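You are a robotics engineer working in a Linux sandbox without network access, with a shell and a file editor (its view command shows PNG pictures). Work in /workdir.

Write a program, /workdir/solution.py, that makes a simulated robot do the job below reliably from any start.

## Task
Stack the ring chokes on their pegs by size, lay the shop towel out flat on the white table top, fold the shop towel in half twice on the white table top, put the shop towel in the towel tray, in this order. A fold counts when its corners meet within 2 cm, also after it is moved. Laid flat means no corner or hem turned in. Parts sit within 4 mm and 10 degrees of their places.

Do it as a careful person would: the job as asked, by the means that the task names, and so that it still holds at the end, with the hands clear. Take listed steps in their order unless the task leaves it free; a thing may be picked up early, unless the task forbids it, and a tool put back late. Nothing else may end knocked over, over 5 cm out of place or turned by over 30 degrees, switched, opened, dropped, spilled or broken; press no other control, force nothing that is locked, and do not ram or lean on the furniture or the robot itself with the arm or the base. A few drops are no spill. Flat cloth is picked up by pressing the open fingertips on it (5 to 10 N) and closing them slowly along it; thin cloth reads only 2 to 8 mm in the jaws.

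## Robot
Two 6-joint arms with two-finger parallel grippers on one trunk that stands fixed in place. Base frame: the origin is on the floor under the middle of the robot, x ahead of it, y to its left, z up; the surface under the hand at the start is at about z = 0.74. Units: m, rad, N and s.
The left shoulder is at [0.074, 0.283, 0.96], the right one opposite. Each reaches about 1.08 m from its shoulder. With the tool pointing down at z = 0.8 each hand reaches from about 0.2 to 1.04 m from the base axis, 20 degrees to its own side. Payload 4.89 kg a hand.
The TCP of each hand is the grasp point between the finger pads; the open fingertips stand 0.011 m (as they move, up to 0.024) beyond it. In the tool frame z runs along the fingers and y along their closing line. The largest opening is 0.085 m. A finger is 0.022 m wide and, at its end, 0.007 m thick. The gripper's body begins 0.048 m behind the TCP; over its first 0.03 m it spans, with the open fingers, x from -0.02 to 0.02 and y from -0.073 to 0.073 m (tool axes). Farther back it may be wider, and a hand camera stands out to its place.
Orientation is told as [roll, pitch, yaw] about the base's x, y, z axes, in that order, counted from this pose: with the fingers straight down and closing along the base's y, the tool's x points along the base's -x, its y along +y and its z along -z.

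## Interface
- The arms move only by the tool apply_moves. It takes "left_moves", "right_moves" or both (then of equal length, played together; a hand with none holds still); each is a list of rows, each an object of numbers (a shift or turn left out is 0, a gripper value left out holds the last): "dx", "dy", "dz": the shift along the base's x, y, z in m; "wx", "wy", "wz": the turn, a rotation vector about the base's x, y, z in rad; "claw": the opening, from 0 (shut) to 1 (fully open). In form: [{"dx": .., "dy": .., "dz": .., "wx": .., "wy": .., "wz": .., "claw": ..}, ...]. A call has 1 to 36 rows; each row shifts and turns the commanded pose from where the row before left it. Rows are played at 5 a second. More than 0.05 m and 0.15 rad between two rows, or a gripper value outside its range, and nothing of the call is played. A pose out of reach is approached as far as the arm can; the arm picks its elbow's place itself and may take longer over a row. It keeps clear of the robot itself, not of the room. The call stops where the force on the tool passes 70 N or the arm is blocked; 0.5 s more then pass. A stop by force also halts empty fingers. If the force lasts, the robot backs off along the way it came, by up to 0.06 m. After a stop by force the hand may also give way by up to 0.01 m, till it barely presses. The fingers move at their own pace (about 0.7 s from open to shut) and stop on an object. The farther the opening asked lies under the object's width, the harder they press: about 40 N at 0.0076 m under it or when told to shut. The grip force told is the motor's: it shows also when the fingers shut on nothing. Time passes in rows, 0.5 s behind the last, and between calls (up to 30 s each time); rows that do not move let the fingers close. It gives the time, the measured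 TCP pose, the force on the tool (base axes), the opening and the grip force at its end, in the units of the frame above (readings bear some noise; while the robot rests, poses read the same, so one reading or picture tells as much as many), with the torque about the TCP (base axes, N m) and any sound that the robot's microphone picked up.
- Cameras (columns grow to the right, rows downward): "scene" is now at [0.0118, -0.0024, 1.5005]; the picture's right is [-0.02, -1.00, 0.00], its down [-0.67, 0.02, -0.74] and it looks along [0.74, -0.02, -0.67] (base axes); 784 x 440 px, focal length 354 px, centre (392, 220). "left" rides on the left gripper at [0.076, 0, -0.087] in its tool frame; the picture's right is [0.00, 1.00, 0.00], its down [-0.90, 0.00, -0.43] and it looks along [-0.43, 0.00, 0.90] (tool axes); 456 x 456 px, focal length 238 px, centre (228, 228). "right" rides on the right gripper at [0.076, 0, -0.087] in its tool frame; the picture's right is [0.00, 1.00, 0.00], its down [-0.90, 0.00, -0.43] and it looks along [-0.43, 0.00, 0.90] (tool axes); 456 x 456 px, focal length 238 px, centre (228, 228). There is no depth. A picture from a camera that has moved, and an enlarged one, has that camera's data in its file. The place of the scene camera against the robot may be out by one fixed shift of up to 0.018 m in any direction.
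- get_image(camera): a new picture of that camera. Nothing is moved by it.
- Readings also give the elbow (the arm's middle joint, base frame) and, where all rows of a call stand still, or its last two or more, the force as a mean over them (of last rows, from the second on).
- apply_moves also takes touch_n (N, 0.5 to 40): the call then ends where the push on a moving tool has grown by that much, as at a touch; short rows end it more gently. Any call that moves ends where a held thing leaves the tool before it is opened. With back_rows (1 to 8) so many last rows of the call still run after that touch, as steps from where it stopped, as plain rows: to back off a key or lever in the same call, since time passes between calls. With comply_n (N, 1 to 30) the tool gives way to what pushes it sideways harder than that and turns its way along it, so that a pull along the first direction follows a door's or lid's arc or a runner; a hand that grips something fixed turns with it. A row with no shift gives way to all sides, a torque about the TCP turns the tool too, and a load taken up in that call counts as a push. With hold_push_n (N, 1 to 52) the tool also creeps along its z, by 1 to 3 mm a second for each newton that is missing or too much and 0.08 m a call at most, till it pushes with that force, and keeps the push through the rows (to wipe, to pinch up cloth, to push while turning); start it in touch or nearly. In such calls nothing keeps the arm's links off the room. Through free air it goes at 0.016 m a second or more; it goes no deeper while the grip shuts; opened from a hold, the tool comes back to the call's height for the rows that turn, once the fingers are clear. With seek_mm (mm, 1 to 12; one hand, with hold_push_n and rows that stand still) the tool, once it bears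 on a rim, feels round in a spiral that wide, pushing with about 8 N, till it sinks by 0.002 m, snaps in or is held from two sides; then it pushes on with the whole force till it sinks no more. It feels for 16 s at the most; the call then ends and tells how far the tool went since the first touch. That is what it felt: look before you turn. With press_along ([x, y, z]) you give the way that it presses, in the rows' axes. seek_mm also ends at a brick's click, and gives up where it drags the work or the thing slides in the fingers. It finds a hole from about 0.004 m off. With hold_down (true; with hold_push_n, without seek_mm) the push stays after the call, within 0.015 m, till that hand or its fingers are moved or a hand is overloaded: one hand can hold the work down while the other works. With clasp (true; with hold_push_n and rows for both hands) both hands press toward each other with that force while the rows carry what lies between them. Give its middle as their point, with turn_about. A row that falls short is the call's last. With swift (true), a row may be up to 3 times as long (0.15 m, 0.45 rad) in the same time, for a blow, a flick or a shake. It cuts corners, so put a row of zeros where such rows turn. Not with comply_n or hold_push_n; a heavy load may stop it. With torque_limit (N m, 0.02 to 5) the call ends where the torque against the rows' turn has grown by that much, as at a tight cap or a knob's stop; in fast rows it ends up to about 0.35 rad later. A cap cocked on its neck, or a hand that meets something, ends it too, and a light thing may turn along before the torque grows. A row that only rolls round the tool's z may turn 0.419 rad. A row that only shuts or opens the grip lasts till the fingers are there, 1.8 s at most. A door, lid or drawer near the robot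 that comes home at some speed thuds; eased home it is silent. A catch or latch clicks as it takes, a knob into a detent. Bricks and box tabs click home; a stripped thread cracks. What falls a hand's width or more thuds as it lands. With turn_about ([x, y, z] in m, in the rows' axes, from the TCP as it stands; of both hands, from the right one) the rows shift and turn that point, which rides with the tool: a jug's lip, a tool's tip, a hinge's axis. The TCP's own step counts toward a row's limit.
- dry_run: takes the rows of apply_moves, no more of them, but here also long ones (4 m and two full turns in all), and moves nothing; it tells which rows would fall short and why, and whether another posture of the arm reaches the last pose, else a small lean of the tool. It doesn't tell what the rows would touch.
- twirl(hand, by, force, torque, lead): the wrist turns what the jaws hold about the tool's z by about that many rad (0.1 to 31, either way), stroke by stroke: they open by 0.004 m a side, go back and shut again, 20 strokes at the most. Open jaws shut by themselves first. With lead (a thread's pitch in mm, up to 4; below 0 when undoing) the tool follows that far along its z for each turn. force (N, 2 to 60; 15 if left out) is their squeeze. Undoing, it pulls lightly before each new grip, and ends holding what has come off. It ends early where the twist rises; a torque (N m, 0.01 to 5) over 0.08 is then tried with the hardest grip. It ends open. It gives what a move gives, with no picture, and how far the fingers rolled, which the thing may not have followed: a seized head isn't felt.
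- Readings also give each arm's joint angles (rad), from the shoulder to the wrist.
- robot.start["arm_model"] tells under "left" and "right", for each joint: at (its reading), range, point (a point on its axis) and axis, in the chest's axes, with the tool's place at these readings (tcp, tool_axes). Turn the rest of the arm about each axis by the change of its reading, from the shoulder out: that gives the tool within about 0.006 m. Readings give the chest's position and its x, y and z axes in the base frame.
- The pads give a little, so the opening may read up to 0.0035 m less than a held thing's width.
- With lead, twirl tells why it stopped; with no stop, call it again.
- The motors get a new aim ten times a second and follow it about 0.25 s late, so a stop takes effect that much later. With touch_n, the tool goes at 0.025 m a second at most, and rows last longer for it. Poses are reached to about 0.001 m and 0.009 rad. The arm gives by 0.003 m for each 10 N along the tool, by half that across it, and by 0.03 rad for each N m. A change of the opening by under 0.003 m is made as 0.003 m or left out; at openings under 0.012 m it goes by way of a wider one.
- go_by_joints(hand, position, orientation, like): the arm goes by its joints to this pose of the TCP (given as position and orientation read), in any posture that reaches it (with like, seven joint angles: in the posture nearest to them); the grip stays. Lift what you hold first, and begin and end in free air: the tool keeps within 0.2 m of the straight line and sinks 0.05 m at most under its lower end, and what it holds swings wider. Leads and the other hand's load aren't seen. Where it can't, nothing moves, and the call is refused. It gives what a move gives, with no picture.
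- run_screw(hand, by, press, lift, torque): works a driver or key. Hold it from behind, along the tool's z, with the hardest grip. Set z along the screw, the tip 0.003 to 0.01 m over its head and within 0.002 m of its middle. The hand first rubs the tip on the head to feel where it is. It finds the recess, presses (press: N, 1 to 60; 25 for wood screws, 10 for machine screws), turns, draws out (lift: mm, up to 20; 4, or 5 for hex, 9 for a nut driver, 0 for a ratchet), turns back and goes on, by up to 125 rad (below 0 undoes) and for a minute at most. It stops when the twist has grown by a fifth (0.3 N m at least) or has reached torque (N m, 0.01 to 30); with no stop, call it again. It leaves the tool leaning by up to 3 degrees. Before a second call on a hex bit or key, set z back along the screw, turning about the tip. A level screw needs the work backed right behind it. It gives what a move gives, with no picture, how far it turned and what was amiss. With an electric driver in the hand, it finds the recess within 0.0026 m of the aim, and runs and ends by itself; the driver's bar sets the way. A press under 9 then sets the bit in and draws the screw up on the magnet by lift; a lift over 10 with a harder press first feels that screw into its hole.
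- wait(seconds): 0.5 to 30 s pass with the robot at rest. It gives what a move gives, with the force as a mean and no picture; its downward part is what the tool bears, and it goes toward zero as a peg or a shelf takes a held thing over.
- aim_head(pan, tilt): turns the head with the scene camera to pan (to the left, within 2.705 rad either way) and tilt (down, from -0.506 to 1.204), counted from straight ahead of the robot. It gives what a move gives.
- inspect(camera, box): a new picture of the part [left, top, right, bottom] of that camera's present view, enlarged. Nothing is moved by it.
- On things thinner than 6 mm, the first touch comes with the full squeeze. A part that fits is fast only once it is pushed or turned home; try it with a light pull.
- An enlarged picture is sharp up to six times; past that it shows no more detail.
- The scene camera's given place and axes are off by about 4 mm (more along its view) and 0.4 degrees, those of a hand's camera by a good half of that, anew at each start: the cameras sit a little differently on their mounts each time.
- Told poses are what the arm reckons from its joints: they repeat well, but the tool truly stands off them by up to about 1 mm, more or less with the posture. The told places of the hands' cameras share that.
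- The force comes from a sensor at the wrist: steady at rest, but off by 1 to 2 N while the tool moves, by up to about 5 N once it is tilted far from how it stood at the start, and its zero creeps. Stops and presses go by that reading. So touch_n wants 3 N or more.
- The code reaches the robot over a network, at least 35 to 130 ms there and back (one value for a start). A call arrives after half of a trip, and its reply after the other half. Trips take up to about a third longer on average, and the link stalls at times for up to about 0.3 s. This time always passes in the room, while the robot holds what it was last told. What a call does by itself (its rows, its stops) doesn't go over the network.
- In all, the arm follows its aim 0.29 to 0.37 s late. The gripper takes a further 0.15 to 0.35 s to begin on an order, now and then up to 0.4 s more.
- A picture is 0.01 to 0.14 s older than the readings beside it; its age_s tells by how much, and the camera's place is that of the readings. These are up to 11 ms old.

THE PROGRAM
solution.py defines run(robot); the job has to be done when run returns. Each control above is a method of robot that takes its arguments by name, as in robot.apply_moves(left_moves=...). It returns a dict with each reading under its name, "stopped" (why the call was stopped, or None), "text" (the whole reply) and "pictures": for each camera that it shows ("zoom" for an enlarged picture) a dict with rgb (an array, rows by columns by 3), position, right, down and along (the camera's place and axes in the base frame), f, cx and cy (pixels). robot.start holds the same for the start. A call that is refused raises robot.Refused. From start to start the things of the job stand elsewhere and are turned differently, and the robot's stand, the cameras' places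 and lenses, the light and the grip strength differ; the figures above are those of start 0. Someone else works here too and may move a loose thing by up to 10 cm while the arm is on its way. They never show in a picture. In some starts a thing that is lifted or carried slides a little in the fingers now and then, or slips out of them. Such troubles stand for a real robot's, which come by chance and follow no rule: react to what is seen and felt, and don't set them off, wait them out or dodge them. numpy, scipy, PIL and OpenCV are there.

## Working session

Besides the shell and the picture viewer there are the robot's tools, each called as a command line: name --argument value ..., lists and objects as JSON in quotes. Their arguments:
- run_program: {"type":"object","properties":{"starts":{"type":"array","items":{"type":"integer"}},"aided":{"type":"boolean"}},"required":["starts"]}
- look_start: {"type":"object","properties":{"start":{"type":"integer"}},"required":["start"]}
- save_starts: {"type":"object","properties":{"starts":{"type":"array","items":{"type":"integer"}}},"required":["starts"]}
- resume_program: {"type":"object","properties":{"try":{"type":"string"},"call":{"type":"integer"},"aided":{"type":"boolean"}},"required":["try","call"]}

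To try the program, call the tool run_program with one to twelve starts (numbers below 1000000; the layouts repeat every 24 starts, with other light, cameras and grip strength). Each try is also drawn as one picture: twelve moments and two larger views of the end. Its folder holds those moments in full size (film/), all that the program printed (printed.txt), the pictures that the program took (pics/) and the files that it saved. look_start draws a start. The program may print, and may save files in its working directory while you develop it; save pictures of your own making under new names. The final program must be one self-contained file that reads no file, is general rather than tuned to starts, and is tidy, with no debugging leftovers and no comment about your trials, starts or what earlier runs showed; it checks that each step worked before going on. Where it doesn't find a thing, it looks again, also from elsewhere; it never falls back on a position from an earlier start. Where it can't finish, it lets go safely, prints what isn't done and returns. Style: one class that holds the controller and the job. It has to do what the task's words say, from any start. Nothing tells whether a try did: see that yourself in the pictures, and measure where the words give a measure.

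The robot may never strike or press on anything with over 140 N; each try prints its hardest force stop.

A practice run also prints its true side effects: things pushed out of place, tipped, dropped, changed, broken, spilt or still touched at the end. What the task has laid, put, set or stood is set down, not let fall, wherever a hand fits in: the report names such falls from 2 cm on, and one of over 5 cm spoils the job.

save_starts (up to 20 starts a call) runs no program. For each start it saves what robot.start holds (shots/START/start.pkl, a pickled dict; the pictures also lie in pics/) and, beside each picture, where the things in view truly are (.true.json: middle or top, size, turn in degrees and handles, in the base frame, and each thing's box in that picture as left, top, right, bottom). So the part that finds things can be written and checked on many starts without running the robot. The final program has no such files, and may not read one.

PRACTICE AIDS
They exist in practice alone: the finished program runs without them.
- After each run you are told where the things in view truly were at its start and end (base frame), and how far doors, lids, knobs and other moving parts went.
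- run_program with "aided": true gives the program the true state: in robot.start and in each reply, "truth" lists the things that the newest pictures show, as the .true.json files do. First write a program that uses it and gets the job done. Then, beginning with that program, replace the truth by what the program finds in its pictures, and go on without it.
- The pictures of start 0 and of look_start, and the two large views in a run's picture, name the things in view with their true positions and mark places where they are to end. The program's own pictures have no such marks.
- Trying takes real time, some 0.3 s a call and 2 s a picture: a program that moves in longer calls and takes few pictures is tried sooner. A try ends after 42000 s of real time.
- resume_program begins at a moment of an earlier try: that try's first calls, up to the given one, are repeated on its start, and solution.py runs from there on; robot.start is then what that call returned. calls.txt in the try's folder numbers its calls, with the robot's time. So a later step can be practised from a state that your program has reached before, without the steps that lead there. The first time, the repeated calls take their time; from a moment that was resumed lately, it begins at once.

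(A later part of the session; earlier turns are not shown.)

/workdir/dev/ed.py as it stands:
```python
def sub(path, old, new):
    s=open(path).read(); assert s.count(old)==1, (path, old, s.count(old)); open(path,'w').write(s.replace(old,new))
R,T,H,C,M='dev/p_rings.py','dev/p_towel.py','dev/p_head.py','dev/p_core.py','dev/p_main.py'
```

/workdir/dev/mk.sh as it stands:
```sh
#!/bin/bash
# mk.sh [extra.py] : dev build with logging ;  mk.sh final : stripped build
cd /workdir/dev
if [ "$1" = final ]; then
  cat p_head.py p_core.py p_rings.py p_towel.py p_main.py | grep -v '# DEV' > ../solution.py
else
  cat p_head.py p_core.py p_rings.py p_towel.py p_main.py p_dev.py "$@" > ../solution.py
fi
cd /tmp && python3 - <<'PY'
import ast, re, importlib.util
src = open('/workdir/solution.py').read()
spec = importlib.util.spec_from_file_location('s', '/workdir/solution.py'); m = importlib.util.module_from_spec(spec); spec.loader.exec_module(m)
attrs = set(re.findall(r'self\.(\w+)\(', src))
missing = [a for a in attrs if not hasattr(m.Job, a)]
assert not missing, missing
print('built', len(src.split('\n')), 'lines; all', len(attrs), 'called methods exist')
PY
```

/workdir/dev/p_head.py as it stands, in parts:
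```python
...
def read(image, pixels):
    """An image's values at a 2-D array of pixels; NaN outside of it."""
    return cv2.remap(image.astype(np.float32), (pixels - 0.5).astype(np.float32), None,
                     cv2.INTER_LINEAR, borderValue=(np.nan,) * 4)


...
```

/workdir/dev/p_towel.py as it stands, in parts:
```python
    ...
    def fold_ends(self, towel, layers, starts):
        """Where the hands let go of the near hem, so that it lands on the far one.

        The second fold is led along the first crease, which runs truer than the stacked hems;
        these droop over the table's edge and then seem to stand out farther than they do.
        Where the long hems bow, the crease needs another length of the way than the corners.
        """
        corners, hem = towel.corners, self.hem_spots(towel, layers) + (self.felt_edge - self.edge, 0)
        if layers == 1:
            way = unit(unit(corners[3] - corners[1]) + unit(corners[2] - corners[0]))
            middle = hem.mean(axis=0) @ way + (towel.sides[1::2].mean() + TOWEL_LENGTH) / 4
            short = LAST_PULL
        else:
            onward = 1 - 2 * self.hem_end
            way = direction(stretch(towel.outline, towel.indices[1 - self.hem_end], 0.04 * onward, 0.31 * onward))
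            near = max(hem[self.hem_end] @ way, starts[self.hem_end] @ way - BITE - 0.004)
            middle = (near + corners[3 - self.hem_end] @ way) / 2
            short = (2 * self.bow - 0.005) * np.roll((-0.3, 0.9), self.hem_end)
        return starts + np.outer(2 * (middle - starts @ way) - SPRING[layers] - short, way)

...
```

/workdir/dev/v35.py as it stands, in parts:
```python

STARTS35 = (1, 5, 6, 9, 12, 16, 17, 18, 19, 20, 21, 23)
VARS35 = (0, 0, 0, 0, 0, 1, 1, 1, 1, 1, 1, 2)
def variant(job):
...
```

View /workdir/dev/v.png

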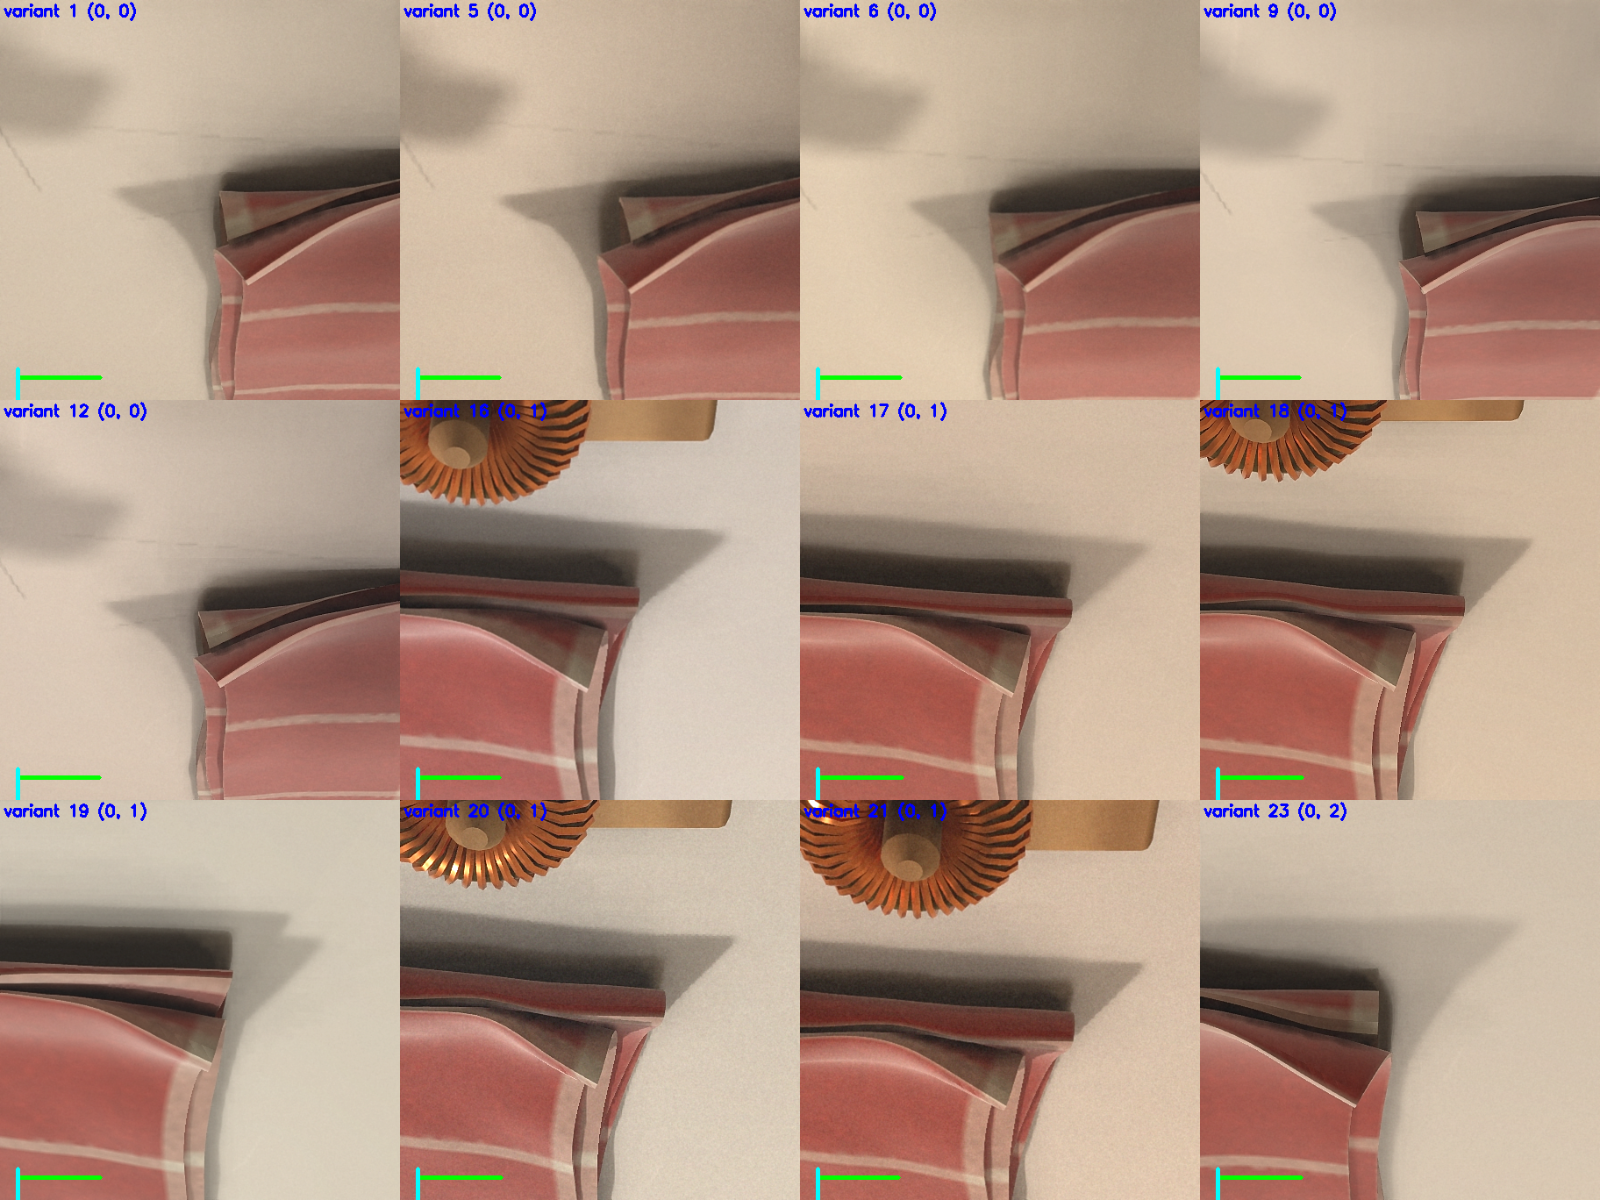

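View /workdir/dev/v2.png

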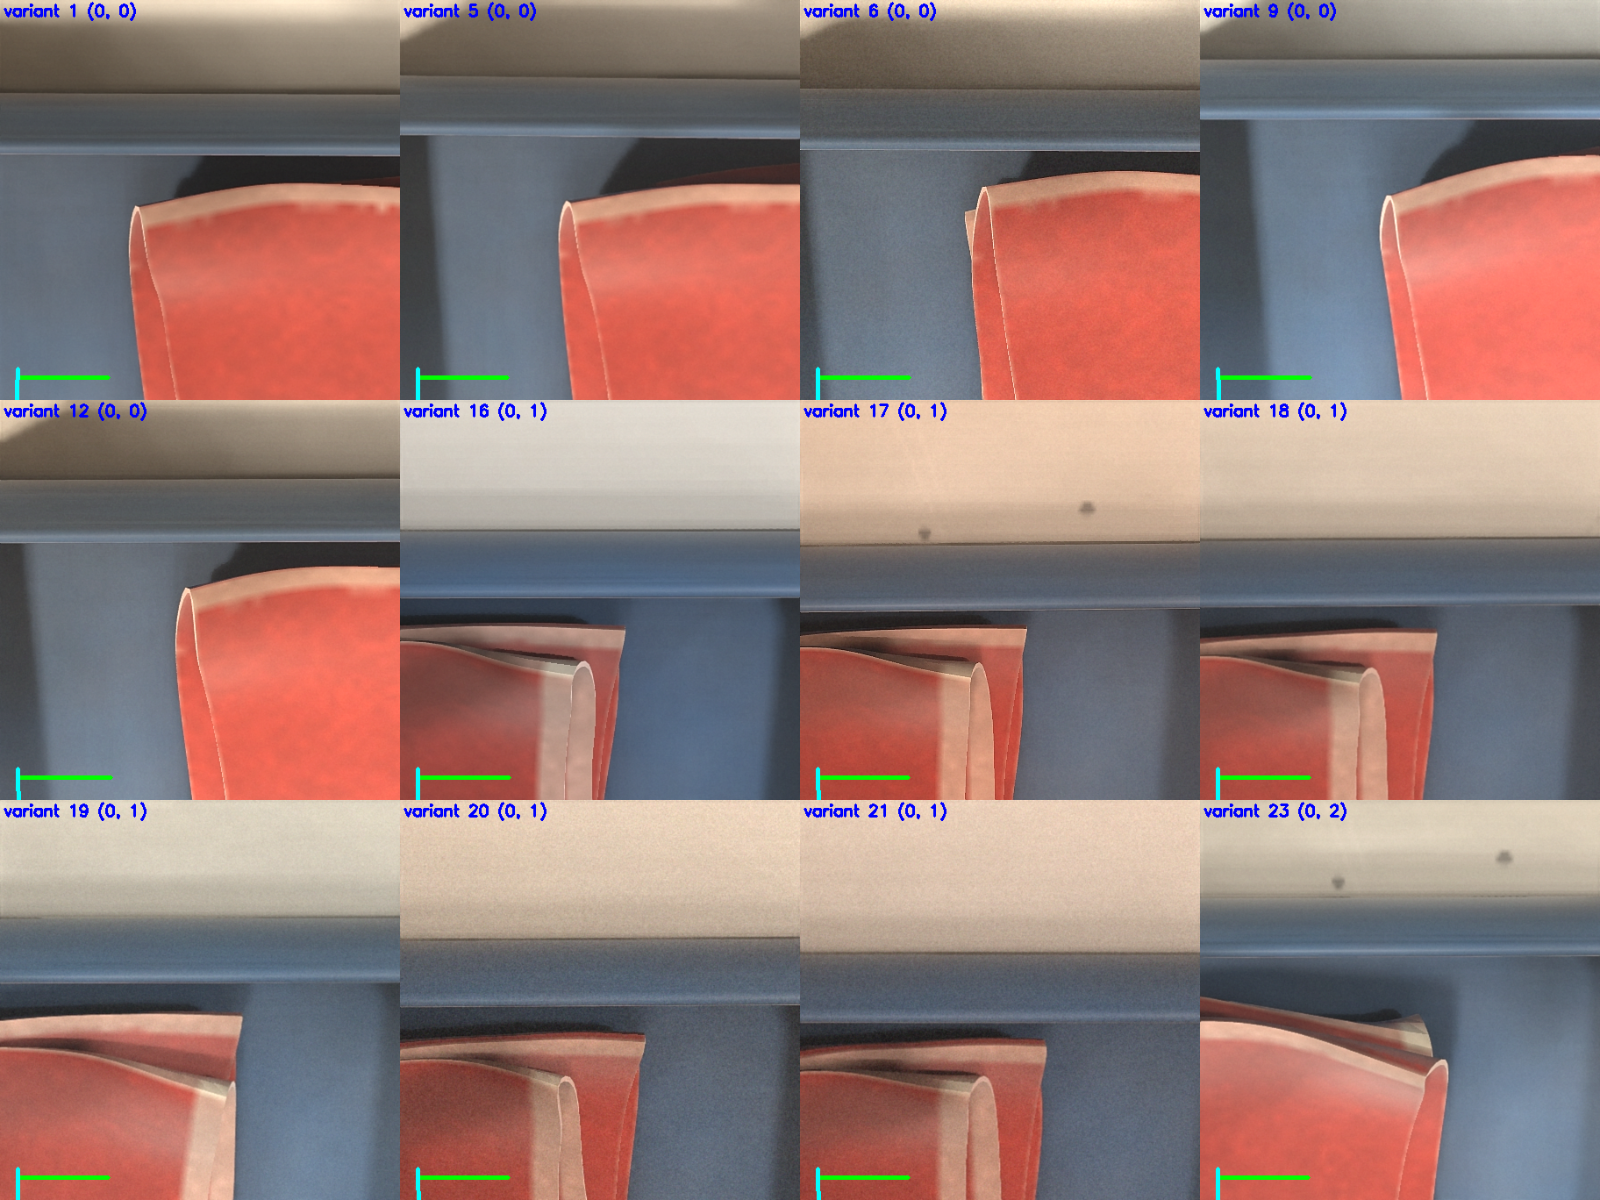

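```bash
cd /workdir; PYTHONPATH=dev python3 - <<'EOF'
from ed import *
sub(T, "short = (2 * self.bow - 0.005) * np.roll((-0.3, 0.9), self.hem_end)", "short = np.roll((-0.75 * self.bow, 2.3 * self.bow - 0.0075), self.hem_end)")
s=open('dev/v35.py').read()
s=s.replace("(1, 5, 6, 9, 12, 16, 17, 18, 19, 20, 21, 23)","(0, 2, 3, 4, 7, 8, 10, 11, 13, 14, 15, 22)").replace("(0, 0, 0, 0, 0, 1, 1, 1, 1, 1, 1, 2)","(0, 0, 0, 0, 0, 1, 1, 1, 1, 2, 2, 2)")
open('dev/v36.py','w').write(s)
EOF
bash dev/mk.sh v36.py
```

```text
built 1530 lines; all 97 called methods exist
```

run_program --starts '[0,2,3,4,7,8,10,11,13,14,15,22]' --aided true

```text
start 0: the program ran to its end; ended at 700 s after 364 calls; force stops 0; side effects: none; picture: runs/036_start0/film.png
truly, at the start (base frame, m): large ring choke middle [0.66, 0.425, 0.749], turned 59.0 degrees; large ring choke middle [0.755, 0.327, 0.749], turned -101.0 degrees; large ring choke middle [0.776, 0.099, 0.749], turned -94.0 degrees; medium ring choke middle [0.668, 0.302, 0.748], turned -71.0 degrees; medium ring choke middle [0.684, 0.082, 0.748], turned -166.0 degrees; medium ring choke middle [0.979, 0.407, 0.748], turned 124.0 degrees; small ring choke middle [0.643, 0.179, 0.746], turned -84.0 degrees; small ring choke middle [0.78, 0.436, 0.746], turned -174.0 degrees; small ring choke middle [0.809, 0.217, 0.746], turned -11.0 degrees; shop towel middle [0.862, -0.163, 0.746], its own corners [[0.658, -0.142, 0.741], [0.777, -0.345, 0.741], [1.069, -0.196, 0.741], [0.963, -0.005, 0.741]], 46% lying open; white table top top [0.89, -0.13, 0.74], turned -90.0 degrees; towel tray top [0.795, -0.535, 0.744], turned -90.0 degrees
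truly, at the end (base frame, m): large ring choke middle [0.92, 0.309, 0.802], turned 53.0 degrees; large ring choke middle [0.921, 0.309, 0.784], turned -100.0 degrees; large ring choke middle [0.921, 0.309, 0.767], turned -89.0 degrees; medium ring choke middle [0.92, 0.24, 0.797], turned -71.0 degrees; medium ring choke middle [0.92, 0.24, 0.781], turned -162.0 degrees; medium ring choke middle [0.92, 0.24, 0.766], turned 134.0 degrees; small ring choke middle [0.92, 0.179, 0.789], turned -91.0 degrees; small ring choke middle [0.92, 0.179, 0.777], turned -177.0 degrees; small ring choke middle [0.92, 0.179, 0.764], turned -12.0 degrees; shop towel middle [0.799, -0.539, 0.748], its own corners [[0.709, -0.657, 0.745], [0.72, -0.653, 0.745], [0.716, -0.648, 0.75], [0.718, -0.648, 0.748]], 27% lying open; white table top top [0.89, -0.13, 0.74], turned -90.0 degrees; towel tray top [0.798, -0.537, 0.744], turned -90.0 degrees; towel tray middle [0.798, -0.537, 0.757], turned -90.0 degrees
The job is done.

start 2: the program ran to its end; ended at 704 s after 350 calls; force stops 0; side effects: none; picture: runs/036_start2/film.png
truly, at the start (base frame, m): large ring choke middle [0.67, 0.418, 0.749], turned -149.0 degrees; large ring choke middle [0.725, 0.254, 0.749], turned -30.0 degrees; large ring choke middle [0.836, 0.14, 0.749], turned -113.0 degrees; medium ring choke middle [0.663, 0.341, 0.748], turned 97.0 degrees; medium ring choke middle [0.78, 0.046, 0.748], turned -114.0 degrees; medium ring choke middle [0.827, 0.349, 0.748], turned 35.0 degrees; small ring choke middle [0.633, 0.065, 0.746], turned -54.0 degrees; small ring choke middle [0.818, 0.426, 0.746], turned 112.0 degrees; small ring choke middle [0.76, 0.177, 0.746], turned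 -42.0 degrees; shop towel middle [0.798, -0.127, 0.746], its own corners [[0.622, -0.022, 0.741], [0.644, -0.256, 0.741], [0.972, -0.247, 0.742], [0.957, -0.028, 0.741]], 45% lying open; white table top top [0.89, -0.13, 0.74], turned -90.0 degrees; towel tray top [0.795, -0.535, 0.744], turned -90.0 degrees; towel tray middle [0.795, -0.535, 0.757], turned -90.0 degrees
truly, at the end (base frame, m): large ring choke middle [0.92, 0.309, 0.802], turned -150.0 degrees; large ring choke middle [0.92, 0.309, 0.784], turned -32.0 degrees; large ring choke middle [0.92, 0.309, 0.767], turned -75.0 degrees; medium ring choke middle [0.92, 0.239, 0.797], turned 95.0 degrees; medium ring choke middle [0.919, 0.239, 0.781], turned -116.0 degrees; medium ring choke middle [0.919, 0.239, 0.766], turned 4.0 degrees; small ring choke middle [0.92, 0.178, 0.789], turned -55.0 degrees; small ring choke middle [0.919, 0.178, 0.764], turned 111.0 degrees; small ring choke middle [0.919, 0.179, 0.777], turned -44.0 degrees; shop towel middle [0.793, -0.539, 0.748], its own corners [[0.699, -0.653, 0.745], [0.712, -0.65, 0.745], [0.71, -0.648, 0.751], [0.712, -0.648, 0.749]], 26% lying open; white table top top [0.89, -0.13, 0.74], turned -90.0 degrees; towel tray top [0.793, -0.538, 0.744], turned -90.0 degrees; towel tray middle [0.793, -0.538, 0.757], turned -90.0 degrees
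The job is done.

start 3: the program ran to its end; ended at 732 s after 382 calls; force stops 0; side effects: none; picture: runs/036_start3/film.png
truly, at the start (base frame, m): large ring choke middle [0.65, 0.452, 0.749], turned 166.0 degrees; large ring choke middle [0.82, 0.327, 0.749], turned -83.0 degrees; large ring choke middle [0.739, 0.07, 0.749], turned -51.0 degrees; medium ring choke middle [0.647, 0.37, 0.748], turned -44.0 degrees; medium ring choke middle [0.746, 0.186, 0.748], turned -67.0 degrees; medium ring choke middle [0.829, 0.411, 0.748], turned 34.0 degrees; small ring choke middle [0.651, 0.132, 0.746], turned -77.0 degrees; small ring choke middle [0.737, 0.292, 0.746], turned -118.0 degrees; small ring choke middle [0.814, 0.231, 0.746], turned -66.0 degrees; shop towel middle [0.901, -0.111, 0.746], its own corners [[0.751, 0.03, 0.741], [0.721, -0.201, 0.741], [1.046, -0.26, 0.741], [1.077, -0.047, 0.741]], 45% lying open; white table top top [0.89, -0.13, 0.74], turned -90.0 degrees; towel tray top [0.795, -0.535, 0.744], turned -90.0 degrees
truly, at the end (base frame, m): large ring choke middle [0.92, 0.309, 0.802], turned 164.0 degrees; large ring choke middle [0.919, 0.309, 0.767], turned -33.0 degrees; large ring choke middle [0.921, 0.309, 0.784], turned -72.0 degrees; medium ring choke middle [0.919, 0.239, 0.797], turned -45.0 degrees; medium ring choke middle [0.92, 0.239, 0.781], turned -66.0 degrees; medium ring choke middle [0.92, 0.239, 0.766], turned 33.0 degrees; small ring choke middle [0.919, 0.179, 0.789], turned -78.0 degrees; small ring choke middle [0.92, 0.178, 0.777], turned -119.0 degrees; small ring choke middle [0.919, 0.179, 0.764], turned -65.0 degrees; shop towel middle [0.798, -0.539, 0.748],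 its own corners [[0.707, -0.658, 0.746], [0.718, -0.651, 0.745], [0.716, -0.647, 0.751], [0.717, -0.647, 0.749]], 27% lying open; white table top top [0.89, -0.13, 0.74], turned -90.0 degrees; towel tray top [0.798, -0.537, 0.744], turned -90.0 degrees; towel tray middle [0.798, -0.537, 0.757], turned -90.0 degrees
The job is done.

start 4: the program ran to its end; ended at 700 s after 355 calls; force stops 0; side effects: none; picture: runs/036_start4/film.png
truly, at the start (base frame, m): large ring choke middle [0.645, 0.464, 0.749], turned -91.0 degrees; large ring choke middle [0.804, 0.404, 0.749], turned 80.0 degrees; large ring choke middle [0.718, 0.059, 0.749], turned -81.0 degrees; medium ring choke middle [0.73, 0.287, 0.748], turned -63.0 degrees; medium ring choke middle [0.845, 0.065, 0.748], turned -87.0 degrees; medium ring choke middle [1.008, 0.353, 0.748], turned 151.0 degrees; small ring choke middle [0.792, 0.152, 0.746], turned -79.0 degrees; small ring choke middle [0.828, 0.323, 0.746], turned 46.0 degrees; small ring choke middle [0.776, 0.222, 0.746], turned -97.0 degrees; shop towel middle [0.836, -0.093, 0.746], its own corners [[0.644, -0.02, 0.741], [0.707, -0.248, 0.741], [1.028, -0.18, 0.741], [0.975, 0.033, 0.741]], 46% lying open; white table top top [0.89, -0.13, 0.74], turned -90.0 degrees; towel tray top [0.795, -0.535, 0.744], turned -90.0 degrees; towel tray middle [0.795, -0.535, 0.757], turned -90.0 degrees
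truly, at the end (base frame, m): large ring choke middle [0.921, 0.309, 0.802], turned -92.0 degrees; large ring choke middle [0.919, 0.31, 0.767], turned 80.0 degrees; large ring choke middle [0.92, 0.31, 0.784], turned -83.0 degrees; medium ring choke middle [0.92, 0.239, 0.781], turned -63.0 degrees; medium ring choke middle [0.919, 0.239, 0.766], turned -91.0 degrees; medium ring choke middle [0.921, 0.239, 0.797], turned 70.0 degrees; small ring choke middle [0.92, 0.178, 0.777], turned -81.0 degrees; small ring choke middle [0.92, 0.179, 0.764], turned 89.0 degrees; small ring choke middle [0.919, 0.178, 0.789], turned -97.0 degrees; shop towel middle [0.79, -0.535, 0.748], its own corners [[0.701, -0.653, 0.746], [0.708, -0.647, 0.745], [0.706, -0.642, 0.75], [0.708, -0.638, 0.749]], 27% lying open; white table top top [0.89, -0.13, 0.74], turned -90.0 degrees; towel tray top [0.795, -0.536, 0.744], turned -90.0 degrees; towel tray middle [0.795, -0.536, 0.757], turned -90.0 degrees
The job is done.

start 7: the program ran to its end; ended at 729 s after 372 calls; force stops 0; side effects: none; picture: runs/036_start7/film.png
truly, at the start (base frame, m): large ring choke middle [0.656, 0.341, 0.749], turned -97.0 degrees; large ring choke middle [0.825, 0.204, 0.749], turned -165.0 degrees; large ring choke middle [0.836, 0.093, 0.749], turned 21.0 degrees; medium ring choke middle [0.66, 0.259, 0.748], turned 176.0 degrees; medium ring choke middle [0.677, 0.019, 0.748], turned -119.0 degrees; medium ring choke middle [0.886, 0.408, 0.748], turned -111.0 degrees; small ring choke middle [0.665, 0.131, 0.746], turned -150.0 degrees; small ring choke middle [0.736, 0.322, 0.746], turned -117.0 degrees; small ring choke middle [0.829, 0.316, 0.746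], turned 40.0 degrees; shop towel middle [0.796, -0.106, 0.746], its own corners [[0.601, -0.043, 0.741], [0.675, -0.267, 0.741], [0.992, -0.183, 0.741], [0.928, 0.026, 0.741]], 46% lying open; white table top top [0.89, -0.13, 0.74], turned -90.0 degrees; towel tray top [0.795, -0.535, 0.744], turned -90.0 degrees
truly, at the end (base frame, m): large ring choke middle [0.92, 0.309, 0.802], turned -91.0 degrees; large ring choke middle [0.92, 0.308, 0.784], turned -105.0 degrees; large ring choke middle [0.921, 0.309, 0.767], turned 18.0 degrees; medium ring choke middle [0.92, 0.239, 0.797], turned 176.0 degrees; medium ring choke middle [0.92, 0.24, 0.781], turned -120.0 degrees; medium ring choke middle [0.919, 0.239, 0.766], turned -91.0 degrees; small ring choke middle [0.92, 0.178, 0.789], turned -150.0 degrees; small ring choke middle [0.92, 0.179, 0.777], turned -118.0 degrees; small ring choke middle [0.92, 0.179, 0.764], turned 99.0 degrees; shop towel middle [0.795, -0.543, 0.748], its own corners [[0.701, -0.655, 0.745], [0.714, -0.652, 0.745], [0.707, -0.647, 0.751], [0.708, -0.647, 0.749]], 27% lying open; white table top top [0.89, -0.13, 0.74], turned -90.0 degrees; towel tray top [0.793, -0.537, 0.744], turned -90.0 degrees; towel tray middle [0.793, -0.537, 0.757], turned -90.0 degrees
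The job is done.

start 8: the program ran to its end; ended at 820 s after 431 calls; force stops 0; side effects: none; picture: runs/036_start8/film.png
truly, at the start (base frame, m): large ring choke middle [0.728, 0.455, 0.749], turned 13.0 degrees; large ring choke middle [0.705, 0.231, 0.749], turned -48.0 degrees; large ring choke middle [0.743, 0.03, 0.749], turned -52.0 degrees; medium ring choke middle [0.622, 0.201, 0.748], turned 9.0 degrees; medium ring choke middle [0.825, 0.13, 0.748], turned -72.0 degrees; medium ring choke middle [0.832, 0.31, 0.748], turned -9.0 degrees; small ring choke middle [0.711, 0.111, 0.746], turned 103.0 degrees; small ring choke middle [0.681, 0.367, 0.746], turned -5.0 degrees; small ring choke middle [0.828, 0.239, 0.746], turned 20.0 degrees; shop towel middle [0.877, -0.164, 0.746], its own corners [[0.681, -0.103, 0.741], [0.758, -0.327, 0.741], [1.074, -0.239, 0.742], [1.007, -0.031, 0.741]], 45% lying open; white table top top [0.89, -0.13, 0.74], turned -90.0 degrees; towel tray top [0.795, -0.535, 0.744], turned -90.0 degrees
truly, at the end (base frame, m): large ring choke middle [0.92, 0.308, 0.784], turned 17.0 degrees; large ring choke middle [0.92, 0.308, 0.802], turned -54.0 degrees; large ring choke middle [0.919, 0.309, 0.767], turned -57.0 degrees; medium ring choke middle [0.919, 0.239, 0.797], turned 10.0 degrees; medium ring choke middle [0.921, 0.238, 0.781], turned -53.0 degrees; medium ring choke middle [0.92, 0.239, 0.766], turned 61.0 degrees; small ring choke middle [0.921, 0.179, 0.777], turned 99.0 degrees; small ring choke middle [0.919, 0.179, 0.789], turned -20.0 degrees; small ring choke middle [0.919, 0.179, 0.764], turned 62.0 degrees; shop towel middle [0.796, -0.541, 0.748], its own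 corners [[0.712, -0.428, 0.749], [0.712, -0.437, 0.748], [0.706, -0.427, 0.747], [0.711, -0.436, 0.745]], 26% lying open; white table top top [0.89, -0.13, 0.74], turned -90.0 degrees; towel tray top [0.797, -0.537, 0.744], turned -90.0 degrees; towel tray middle [0.797, -0.537, 0.757], turned -90.0 degrees
The job is done.

start 10: the program ran to its end; ended at 788 s after 395 calls; force stops 0; side effects: none; picture: runs/036_start10/film.png
truly, at the start (base frame, m): large ring choke middle [0.66, 0.399, 0.749], turned -126.0 degrees; large ring choke middle [0.749, 0.258, 0.749], turned -91.0 degrees; large ring choke middle [0.738, 0.074, 0.749], turned 100.0 degrees; medium ring choke middle [0.764, 0.344, 0.748], turned -13.0 degrees; medium ring choke middle [0.779, 0.183, 0.748], turned -97.0 degrees; medium ring choke middle [0.845, 0.331, 0.748], turned 155.0 degrees; small ring choke middle [0.632, 0.116, 0.746], turned -96.0 degrees; small ring choke middle [0.772, 0.425, 0.746], turned 54.0 degrees; small ring choke middle [0.704, 0.184, 0.746], turned -69.0 degrees; shop towel middle [0.874, -0.149, 0.746], its own corners [[0.696, -0.048, 0.741], [0.717, -0.272, 0.741], [1.051, -0.263, 0.741], [1.031, -0.048, 0.741]], 45% lying open; white table top top [0.89, -0.13, 0.74], turned -90.0 degrees; towel tray top [0.795, -0.535, 0.744], turned -90.0 degrees; towel tray middle [0.795, -0.535, 0.757], turned -90.0 degrees
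truly, at the end (base frame, m): large ring choke middle [0.92, 0.309, 0.802], turned -127.0 degrees; large ring choke middle [0.92, 0.31, 0.767], turned -92.0 degrees; large ring choke middle [0.919, 0.309, 0.784], turned 99.0 degrees; medium ring choke middle [0.92, 0.239, 0.797], turned -14.0 degrees; medium ring choke middle [0.92, 0.239, 0.781], turned -97.0 degrees; medium ring choke middle [0.921, 0.239, 0.766], turned -115.0 degrees; small ring choke middle [0.919, 0.179, 0.789], turned -87.0 degrees; small ring choke middle [0.919, 0.179, 0.764], turned 53.0 degrees; small ring choke middle [0.919, 0.179, 0.777], turned -68.0 degrees; shop towel middle [0.79, -0.538, 0.749], its own corners [[0.704, -0.419, 0.749], [0.706, -0.426, 0.747], [0.701, -0.432, 0.747], [0.71, -0.434, 0.745]], 27% lying open; white table top top [0.89, -0.13, 0.74], turned -90.0 degrees; towel tray top [0.795, -0.538, 0.744], turned -90.0 degrees; towel tray middle [0.795, -0.538, 0.757], turned -90.0 degrees
The job is done.

start 11: the program ran to its end; ended at 769 s after 398 calls; force stops 0; side effects: none; picture: runs/036_start11/film.png
truly, at the start (base frame, m): large ring choke middle [0.645, 0.315, 0.749], turned 82.0 degrees; large ring choke middle [0.726, 0.244, 0.749], turned -90.0 degrees; large ring choke middle [0.881, 0.039, 0.749], turned -122.0 degrees; medium ring choke middle [0.639, 0.233, 0.748], turned -55.0 degrees; medium ring choke middle [0.814, 0.126, 0.748], turned -91.0 degrees; medium ring choke middle [0.967, 0.39, 0.748], turned -122.0 degrees; small ring choke middle [0.74, 0.101, 0.746], turned 152.0 degrees; small ring choke middle [0.783, 0.318, 0.746], turned -99.0 degrees; small ring choke middle [0.788, 0.252, 0.746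], turned -77.0 degrees; shop towel middle [0.862, -0.175, 0.746], its own corners [[0.673, -0.093, 0.741], [0.726, -0.323, 0.741], [1.05, -0.268, 0.741], [1.005, -0.057, 0.741]], 45% lying open; white table top top [0.89, -0.13, 0.74], turned -90.0 degrees; towel tray top [0.795, -0.535, 0.744], turned -90.0 degrees
truly, at the end (base frame, m): large ring choke middle [0.921, 0.309, 0.802], turned 84.0 degrees; large ring choke middle [0.92, 0.309, 0.784], turned -90.0 degrees; large ring choke middle [0.92, 0.308, 0.767], turned -126.0 degrees; medium ring choke middle [0.92, 0.24, 0.797], turned -55.0 degrees; medium ring choke middle [0.921, 0.239, 0.781], turned -90.0 degrees; medium ring choke middle [0.92, 0.239, 0.766], turned -127.0 degrees; small ring choke middle [0.92, 0.179, 0.789], turned 153.0 degrees; small ring choke middle [0.92, 0.179, 0.764], turned -99.0 degrees; small ring choke middle [0.92, 0.18, 0.777], turned -26.0 degrees; shop towel middle [0.795, -0.542, 0.748], its own corners [[0.714, -0.422, 0.749], [0.716, -0.431, 0.748], [0.705, -0.431, 0.746], [0.712, -0.437, 0.745]], 27% lying open; white table top top [0.89, -0.13, 0.74], turned -90.0 degrees; towel tray top [0.795, -0.537, 0.744], turned -91.0 degrees; towel tray middle [0.795, -0.537, 0.757], turned -91.0 degrees
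The job is done.

start 13: the program ran to its end; ended at 792 s after 432 calls; force stops 0; side effects: none; picture: runs/036_start13/film.png
truly, at the start (base frame, m): large ring choke middle [0.696, 0.44, 0.749], turned -43.0 degrees; large ring choke middle [0.732, 0.289, 0.749], turned 160.0 degrees; large ring choke middle [0.773, 0.081, 0.749], turned -112.0 degrees; medium ring choke middle [0.646, 0.333, 0.748], turned 157.0 degrees; medium ring choke middle [0.76, 0.206, 0.748], turned -176.0 degrees; medium ring choke middle [0.818, 0.321, 0.748], turned -87.0 degrees; small ring choke middle [0.644, 0.045, 0.746], turned -60.0 degrees; small ring choke middle [0.854, 0.404, 0.746], turned 29.0 degrees; small ring choke middle [0.842, 0.258, 0.746], turned -79.0 degrees; shop towel middle [0.838, -0.106, 0.746], its own corners [[0.643, -0.043, 0.741], [0.716, -0.266, 0.741], [1.034, -0.183, 0.741], [0.97, 0.025, 0.741]], 46% lying open; white table top top [0.89, -0.13, 0.74], turned -90.0 degrees; towel tray top [0.795, -0.535, 0.744], turned -90.0 degrees; towel tray middle [0.795, -0.535, 0.757], turned -90.0 degrees
truly, at the end (base frame, m): large ring choke middle [0.919, 0.309, 0.802], turned -44.0 degrees; large ring choke middle [0.92, 0.309, 0.784], turned 160.0 degrees; large ring choke middle [0.92, 0.309, 0.767], turned -113.0 degrees; medium ring choke middle [0.919, 0.239, 0.781], turned 161.0 degrees; medium ring choke middle [0.919, 0.239, 0.766], turned -176.0 degrees; medium ring choke middle [0.919, 0.239, 0.797], turned -54.0 degrees; small ring choke middle [0.919, 0.179, 0.777], turned -57.0 degrees; small ring choke middle [0.919, 0.179, 0.764], turned 23.0 degrees; small ring choke middle [0.92, 0.178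, 0.789], turned 17.0 degrees; shop towel middle [0.797, -0.541, 0.748], its own corners [[0.712, -0.426, 0.749], [0.714, -0.435, 0.748], [0.705, -0.432, 0.747], [0.712, -0.436, 0.745]], 27% lying open; white table top top [0.89, -0.13, 0.74], turned -90.0 degrees; towel tray top [0.798, -0.538, 0.744], turned -90.0 degrees; towel tray middle [0.798, -0.538, 0.757], turned -90.0 degrees
The job is done.

start 14: the program ran to its end; ended at 928 s after 450 calls; force stops 0; side effects: none; picture: runs/036_start14/film.png
truly, at the start (base frame, m): large ring choke middle [0.666, 0.373, 0.749], turned -99.0 degrees; large ring choke middle [0.71, 0.279, 0.749], turned -67.0 degrees; large ring choke middle [0.788, 0.141, 0.749], turned -58.0 degrees; medium ring choke middle [0.62, 0.29, 0.748], turned -2.0 degrees; medium ring choke middle [0.683, 0.197, 0.748], turned -163.0 degrees; medium ring choke middle [0.856, 0.444, 0.748], turned 131.0 degrees; small ring choke middle [0.707, 0.059, 0.746], turned -147.0 degrees; small ring choke middle [0.76, 0.406, 0.746], turned 157.0 degrees; small ring choke middle [0.821, 0.271, 0.746], turned -73.0 degrees; shop towel middle [0.842, -0.153, 0.746], its own corners [[0.636, -0.152, 0.741], [0.774, -0.342, 0.741], [1.052, -0.168, 0.741], [0.927, 0.012, 0.741]], 46% lying open; white table top top [0.89, -0.13, 0.74], turned -90.0 degrees; towel tray top [0.795, -0.535, 0.744], turned -90.0 degrees
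truly, at the end (base frame, m): large ring choke middle [0.92, 0.308, 0.802], turned -98.0 degrees; large ring choke middle [0.92, 0.308, 0.784], turned -66.0 degrees; large ring choke middle [0.92, 0.309, 0.767], turned -57.0 degrees; medium ring choke middle [0.92, 0.238, 0.797], turned -3.0 degrees; medium ring choke middle [0.92, 0.238, 0.781], turned -163.0 degrees; medium ring choke middle [0.921, 0.238, 0.766], turned 124.0 degrees; small ring choke middle [0.921, 0.179, 0.789], turned -147.0 degrees; small ring choke middle [0.92, 0.179, 0.777], turned 161.0 degrees; small ring choke middle [0.919, 0.179, 0.764], turned -84.0 degrees; shop towel middle [0.793, -0.542, 0.748], its own corners [[0.707, -0.421, 0.747], [0.71, -0.431, 0.745], [0.715, -0.431, 0.749], [0.707, -0.442, 0.749]], 26% lying open; white table top top [0.89, -0.13, 0.74], turned -90.0 degrees; towel tray top [0.797, -0.538, 0.744], turned -90.0 degrees; towel tray middle [0.797, -0.538, 0.757], turned -90.0 degrees
The job is done.

start 15: the program ran to its end; ended at 792 s after 412 calls; force stops 0; side effects: none; picture: runs/036_start15/film.png
truly, at the start (base frame, m): large ring choke middle [0.63, 0.386, 0.749], turned 142.0 degrees; large ring choke middle [0.733, 0.307, 0.749], turned -81.0 degrees; large ring choke middle [0.849, 0.12, 0.749], turned 40.0 degrees; medium ring choke middle [0.659, 0.205, 0.748], turned -84.0 degrees; medium ring choke middle [0.739, 0.163, 0.748], turned -3.0 degrees; medium ring choke middle [0.821, 0.431, 0.748], turned 166.0 degrees; small ring choke middle [0.752, 0.222, 0.746], turned -163.0 degrees; small ring choke middle [0.812, 0.333, 0.746], turned 66.0 degrees; small ring choke middle [0.83, 0.228, 0.746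], turned -131.0 degrees; shop towel middle [0.82, -0.121, 0.746], its own corners [[0.638, -0.027, 0.741], [0.675, -0.26, 0.741], [1.002, -0.222, 0.741], [0.972, -0.012, 0.741]], 45% lying open; white table top top [0.89, -0.08, 0.74], turned -90.0 degrees; towel tray top [0.795, -0.485, 0.744], turned -90.0 degrees
truly, at the end (base frame, m): large ring choke middle [0.921, 0.359, 0.802], turned 142.0 degrees; large ring choke middle [0.921, 0.359, 0.784], turned -82.0 degrees; large ring choke middle [0.92, 0.359, 0.767], turned 40.0 degrees; medium ring choke middle [0.92, 0.289, 0.797], turned -85.0 degrees; medium ring choke middle [0.92, 0.29, 0.781], turned -3.0 degrees; medium ring choke middle [0.92, 0.29, 0.766], turned 166.0 degrees; small ring choke middle [0.92, 0.229, 0.789], turned -162.0 degrees; small ring choke middle [0.92, 0.228, 0.764], turned 55.0 degrees; small ring choke middle [0.92, 0.23, 0.777], turned 126.0 degrees; shop towel middle [0.792, -0.486, 0.748], its own corners [[0.707, -0.605, 0.748], [0.715, -0.595, 0.745], [0.713, -0.595, 0.751], [0.708, -0.595, 0.749]], 27% lying open; white table top top [0.89, -0.08, 0.74], turned -90.0 degrees; towel tray top [0.795, -0.485, 0.744], turned -90.0 degrees; towel tray middle [0.795, -0.485, 0.757], turned -90.0 degrees
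The job is done.

start 22: the program ran to its end; ended at 935 s after 447 calls; force stops 1, the hardest at 115 N; side effects: none; picture: runs/036_start22/film.png
truly, at the start (base frame, m): large ring choke middle [0.678, 0.329, 0.749], turned -83.0 degrees; large ring choke middle [0.74, 0.228, 0.749], turned -89.0 degrees; large ring choke middle [0.835, 0.11, 0.749], turned -110.0 degrees; medium ring choke middle [0.653, 0.251, 0.748], turned -94.0 degrees; medium ring choke middle [0.684, 0.022, 0.748], turned 162.0 degrees; medium ring choke middle [0.758, 0.322, 0.748], turned -115.0 degrees; small ring choke middle [0.631, 0.09, 0.746], turned 129.0 degrees; small ring choke middle [0.709, 0.421, 0.746], turned 165.0 degrees; small ring choke middle [0.826, 0.227, 0.746], turned -97.0 degrees; shop towel middle [0.835, -0.102, 0.746], its own corners [[0.631, -0.09, 0.741], [0.757, -0.288, 0.741], [1.044, -0.128, 0.741], [0.931, 0.058, 0.741]], 46% lying open; white table top top [0.89, -0.13, 0.74], turned -90.0 degrees; towel tray top [0.795, -0.535, 0.744], turned -90.0 degrees; towel tray middle [0.795, -0.535, 0.757], turned -90.0 degrees
truly, at the end (base frame, m): large ring choke middle [0.919, 0.309, 0.802], turned -86.0 degrees; large ring choke middle [0.92, 0.308, 0.784], turned -92.0 degrees; large ring choke middle [0.919, 0.308, 0.767], turned -112.0 degrees; medium ring choke middle [0.919, 0.239, 0.797], turned -92.0 degrees; medium ring choke middle [0.919, 0.239, 0.781], turned 158.0 degrees; medium ring choke middle [0.921, 0.239, 0.766], turned -117.0 degrees; small ring choke middle [0.92, 0.179, 0.789], turned 126.0 degrees; small ring choke middle [0.921, 0.179, 0.777], turned 163.0 degrees; small ring choke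 middle [0.921, 0.179, 0.764], turned -51.0 degrees; shop towel middle [0.792, -0.543, 0.748], its own corners [[0.706, -0.421, 0.747], [0.709, -0.436, 0.745], [0.711, -0.434, 0.749], [0.707, -0.442, 0.749]], 26% lying open; white table top top [0.89, -0.13, 0.74], turned -90.0 degrees; towel tray top [0.797, -0.538, 0.744], turned -90.0 degrees; towel tray middle [0.797, -0.538, 0.757], turned -90.0 degrees
The job is done.
```

```bash
cd /workdir; python3 dev/g1.py 036 | cut -c1-230; (cd dev; python3 g6.py 036); grep -n -i -E "force|stop" runs/036_start22/calls.txt | cut -c1-260 | grep -v -i "touch" | head; ls runs/036_start22/pics | wc -l
```

```text
036   0 g39 z0 [ 1. -8.] hem [570. 568.] bite [21.4 17.8] [20.9 18.2] w [1.9, 1.6] tip-far [-37. -24.] land-tip [38. 29.] err [1. 5.] -10.0 seenfar [2. 3.]
036   2 g22 z0 [ 2. -8.] hem [565. 563.] bite [21.4 14.4] [21.8 14.3] w [2.0, 1.6] tip-far [-36. -22.] land-tip [37. 26.] err [0. 4.] -11.0 seenfar [-1.  2.]
036   3 g35 z0 [ 3. -8.] hem [571. 568.] bite [19.4 17.2] [19.  15.5] w [1.5, 1.5] tip-far [-28. -14.] land-tip [26. 23.] err [-2.  9.] -9.5 seenfar [-1.  1.]
036   4 g40 z0 [ 1. -8.] hem [569. 567.] bite [19.4 16.4] [16.8 18.4] w [1.6, 1.6] tip-far [-30. -15.] land-tip [24. 23.] err [-6.  8.] -7.5 seenfar [-2.  0.]
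036   7 g38 z0 [ 1. -8.] hem [569. 569.] bite [20.8 17.2] [19.9 18.2] w [2.2, 1.4] tip-far [-36. -22.] land-tip [37. 29.] err [1. 6.] -11.0 seenfar [3. 4.]
036   8 g25 z0 [-7. -9.] hem [567. 567.] bite [17.2 17.2] [15.7 17.3] w [1.6, 2.1] tip-far [-13. -30.] land-tip [24. 22.] err [11. -7.] 5.0 seenfar [ 0. -2.]
036  10 g34 z0 [-8. -5.] hem [566. 568.] bite [15.8 20. ] [16.6 19.1] w [1.6, 2.1] tip-far [-21. -38.] land-tip [25. 34.] err [ 4. -4.] 8.5 seenfar [-1. -1.]
036  11 g38 z0 [-6. -8.] hem [568. 567.] bite [14.4 17.2] [14.8 16.3] w [1.5, 1.5] tip-far [-12. -28.] land-tip [21. 22.] err [ 9. -6.] 7.0 seenfar [ 1. -1.]
036  13 g42 z0 [-8. -9.] hem [567. 566.] bite [16.6 17.8] [16.1 17.3] w [1.6, 1.6] tip-far [-15. -29.] land-tip [23. 22.] err [ 8. -7.] 7.5 seenfar [ 0. -1.]
036  14 g21 z0 [ -7. -12.] hem [568. 568.] bite [16.6 19.4] [16.6 17.3] w [2.1, 2.1] tip-far [-14. -32.] land-tip [25. 23.] err [10. -8.] 3.5 seenfar [ 3. -2.]
036  15 g32 z0 [ 5. -7.] hem [571. 569.] bite [19.4 15. ] [17.7 15.5] w [1.6, 1.6] tip-far [-24. -12.] land-tip [24. 23.] err [ 0. 10.] -7.0 seenfar [3. 5.]
036  22 g33 z0 [  1. -13.] hem [569. 567.] bite [15.8 16.4] [16.1 15.3] w [1.6, 1.9] tip-far [ -6. -31.] land-tip [25. 19.] err [ 17. -12.] 2.0 seenfar [ 5. -2.]
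036   0 (0, 0)  0 8.9 tipdx 3.0 err [ 1.  -6.5] rel [[7, -3], [5, -4], [0, 0], [10, 6]] maxgap 12 maxgap 13
036   2 (0, 0)  0 7.8 tipdx 2.0 err [-2. -3.] rel [[5, -1], [2, -1], [0, 0], [11, 4]] maxgap 12 maxgap 14
036   3 (0, 0)  0 8.2 tipdx 4.0 err [-2.  -6.5] rel [[4, -2], [2, -3], [0, 0], [10, 8]] maxgap 14 maxgap 15
036   4 (0, 0)  0 7.3 tipdx 1.0 err [ 0.5 -9. ] rel [[5, -2], [3, -8], [0, 0], [7, 8]] maxgap 16 maxgap 17
036   7 (0, 0)  0 7.5 tipdx -2.0 err [ 4.5 -6. ] rel [[11, -3], [9, -3], [0, 0], [11, 6]] maxgap 13 maxgap 13
036   8 (0, 1)  1 -8.2 tipdx 24.0 err [-1.  2.] rel [[1, -7], [1, 0], [0, 0], [4, -11]] maxgap 12 maxgap 12
036  10 (0, 1)  1 -7.6 tipdx 32.0 err [ 1. -9.] rel [[7, -14], [3, -8], [0, 0], [8, -4]] maxgap 16 maxgap 16
036  11 (0, 1)  1 -7.8 tipdx 27.0 err [-3.5 -6.5] rel [[0, -14], [-1, -8], [0, 0], [6, -9]] maxgap 14 maxgap 15
036  13 (0, 1)  1 -9.1 tipdx 25.0 err [-2. -2.] rel [[2, -9], [1, -2], [0, 0], [7, -7]] maxgap 10 maxgap 10
036  14 (0, 2)  1 8.4 tipdx 6.0 err [ 0.  10.5] rel [[5, 11], [-3, -1], [0, 0], [2, -11]] maxgap 22 maxgap 21
036  15 (0, 2)  0 7.4 tipdx -4.0 err [ 5.5 -5. ] rel [[8, 1], [10, 0], [0, 0], [7, 11]] maxgap 13 maxgap 13
036  22 (0, 2)  1 6.4 tipdx 5.0 err [2. 9.] rel [[1, -4], [5, 5], [0, 0], [2, -17]] maxgap 22 maxgap 21
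234
```

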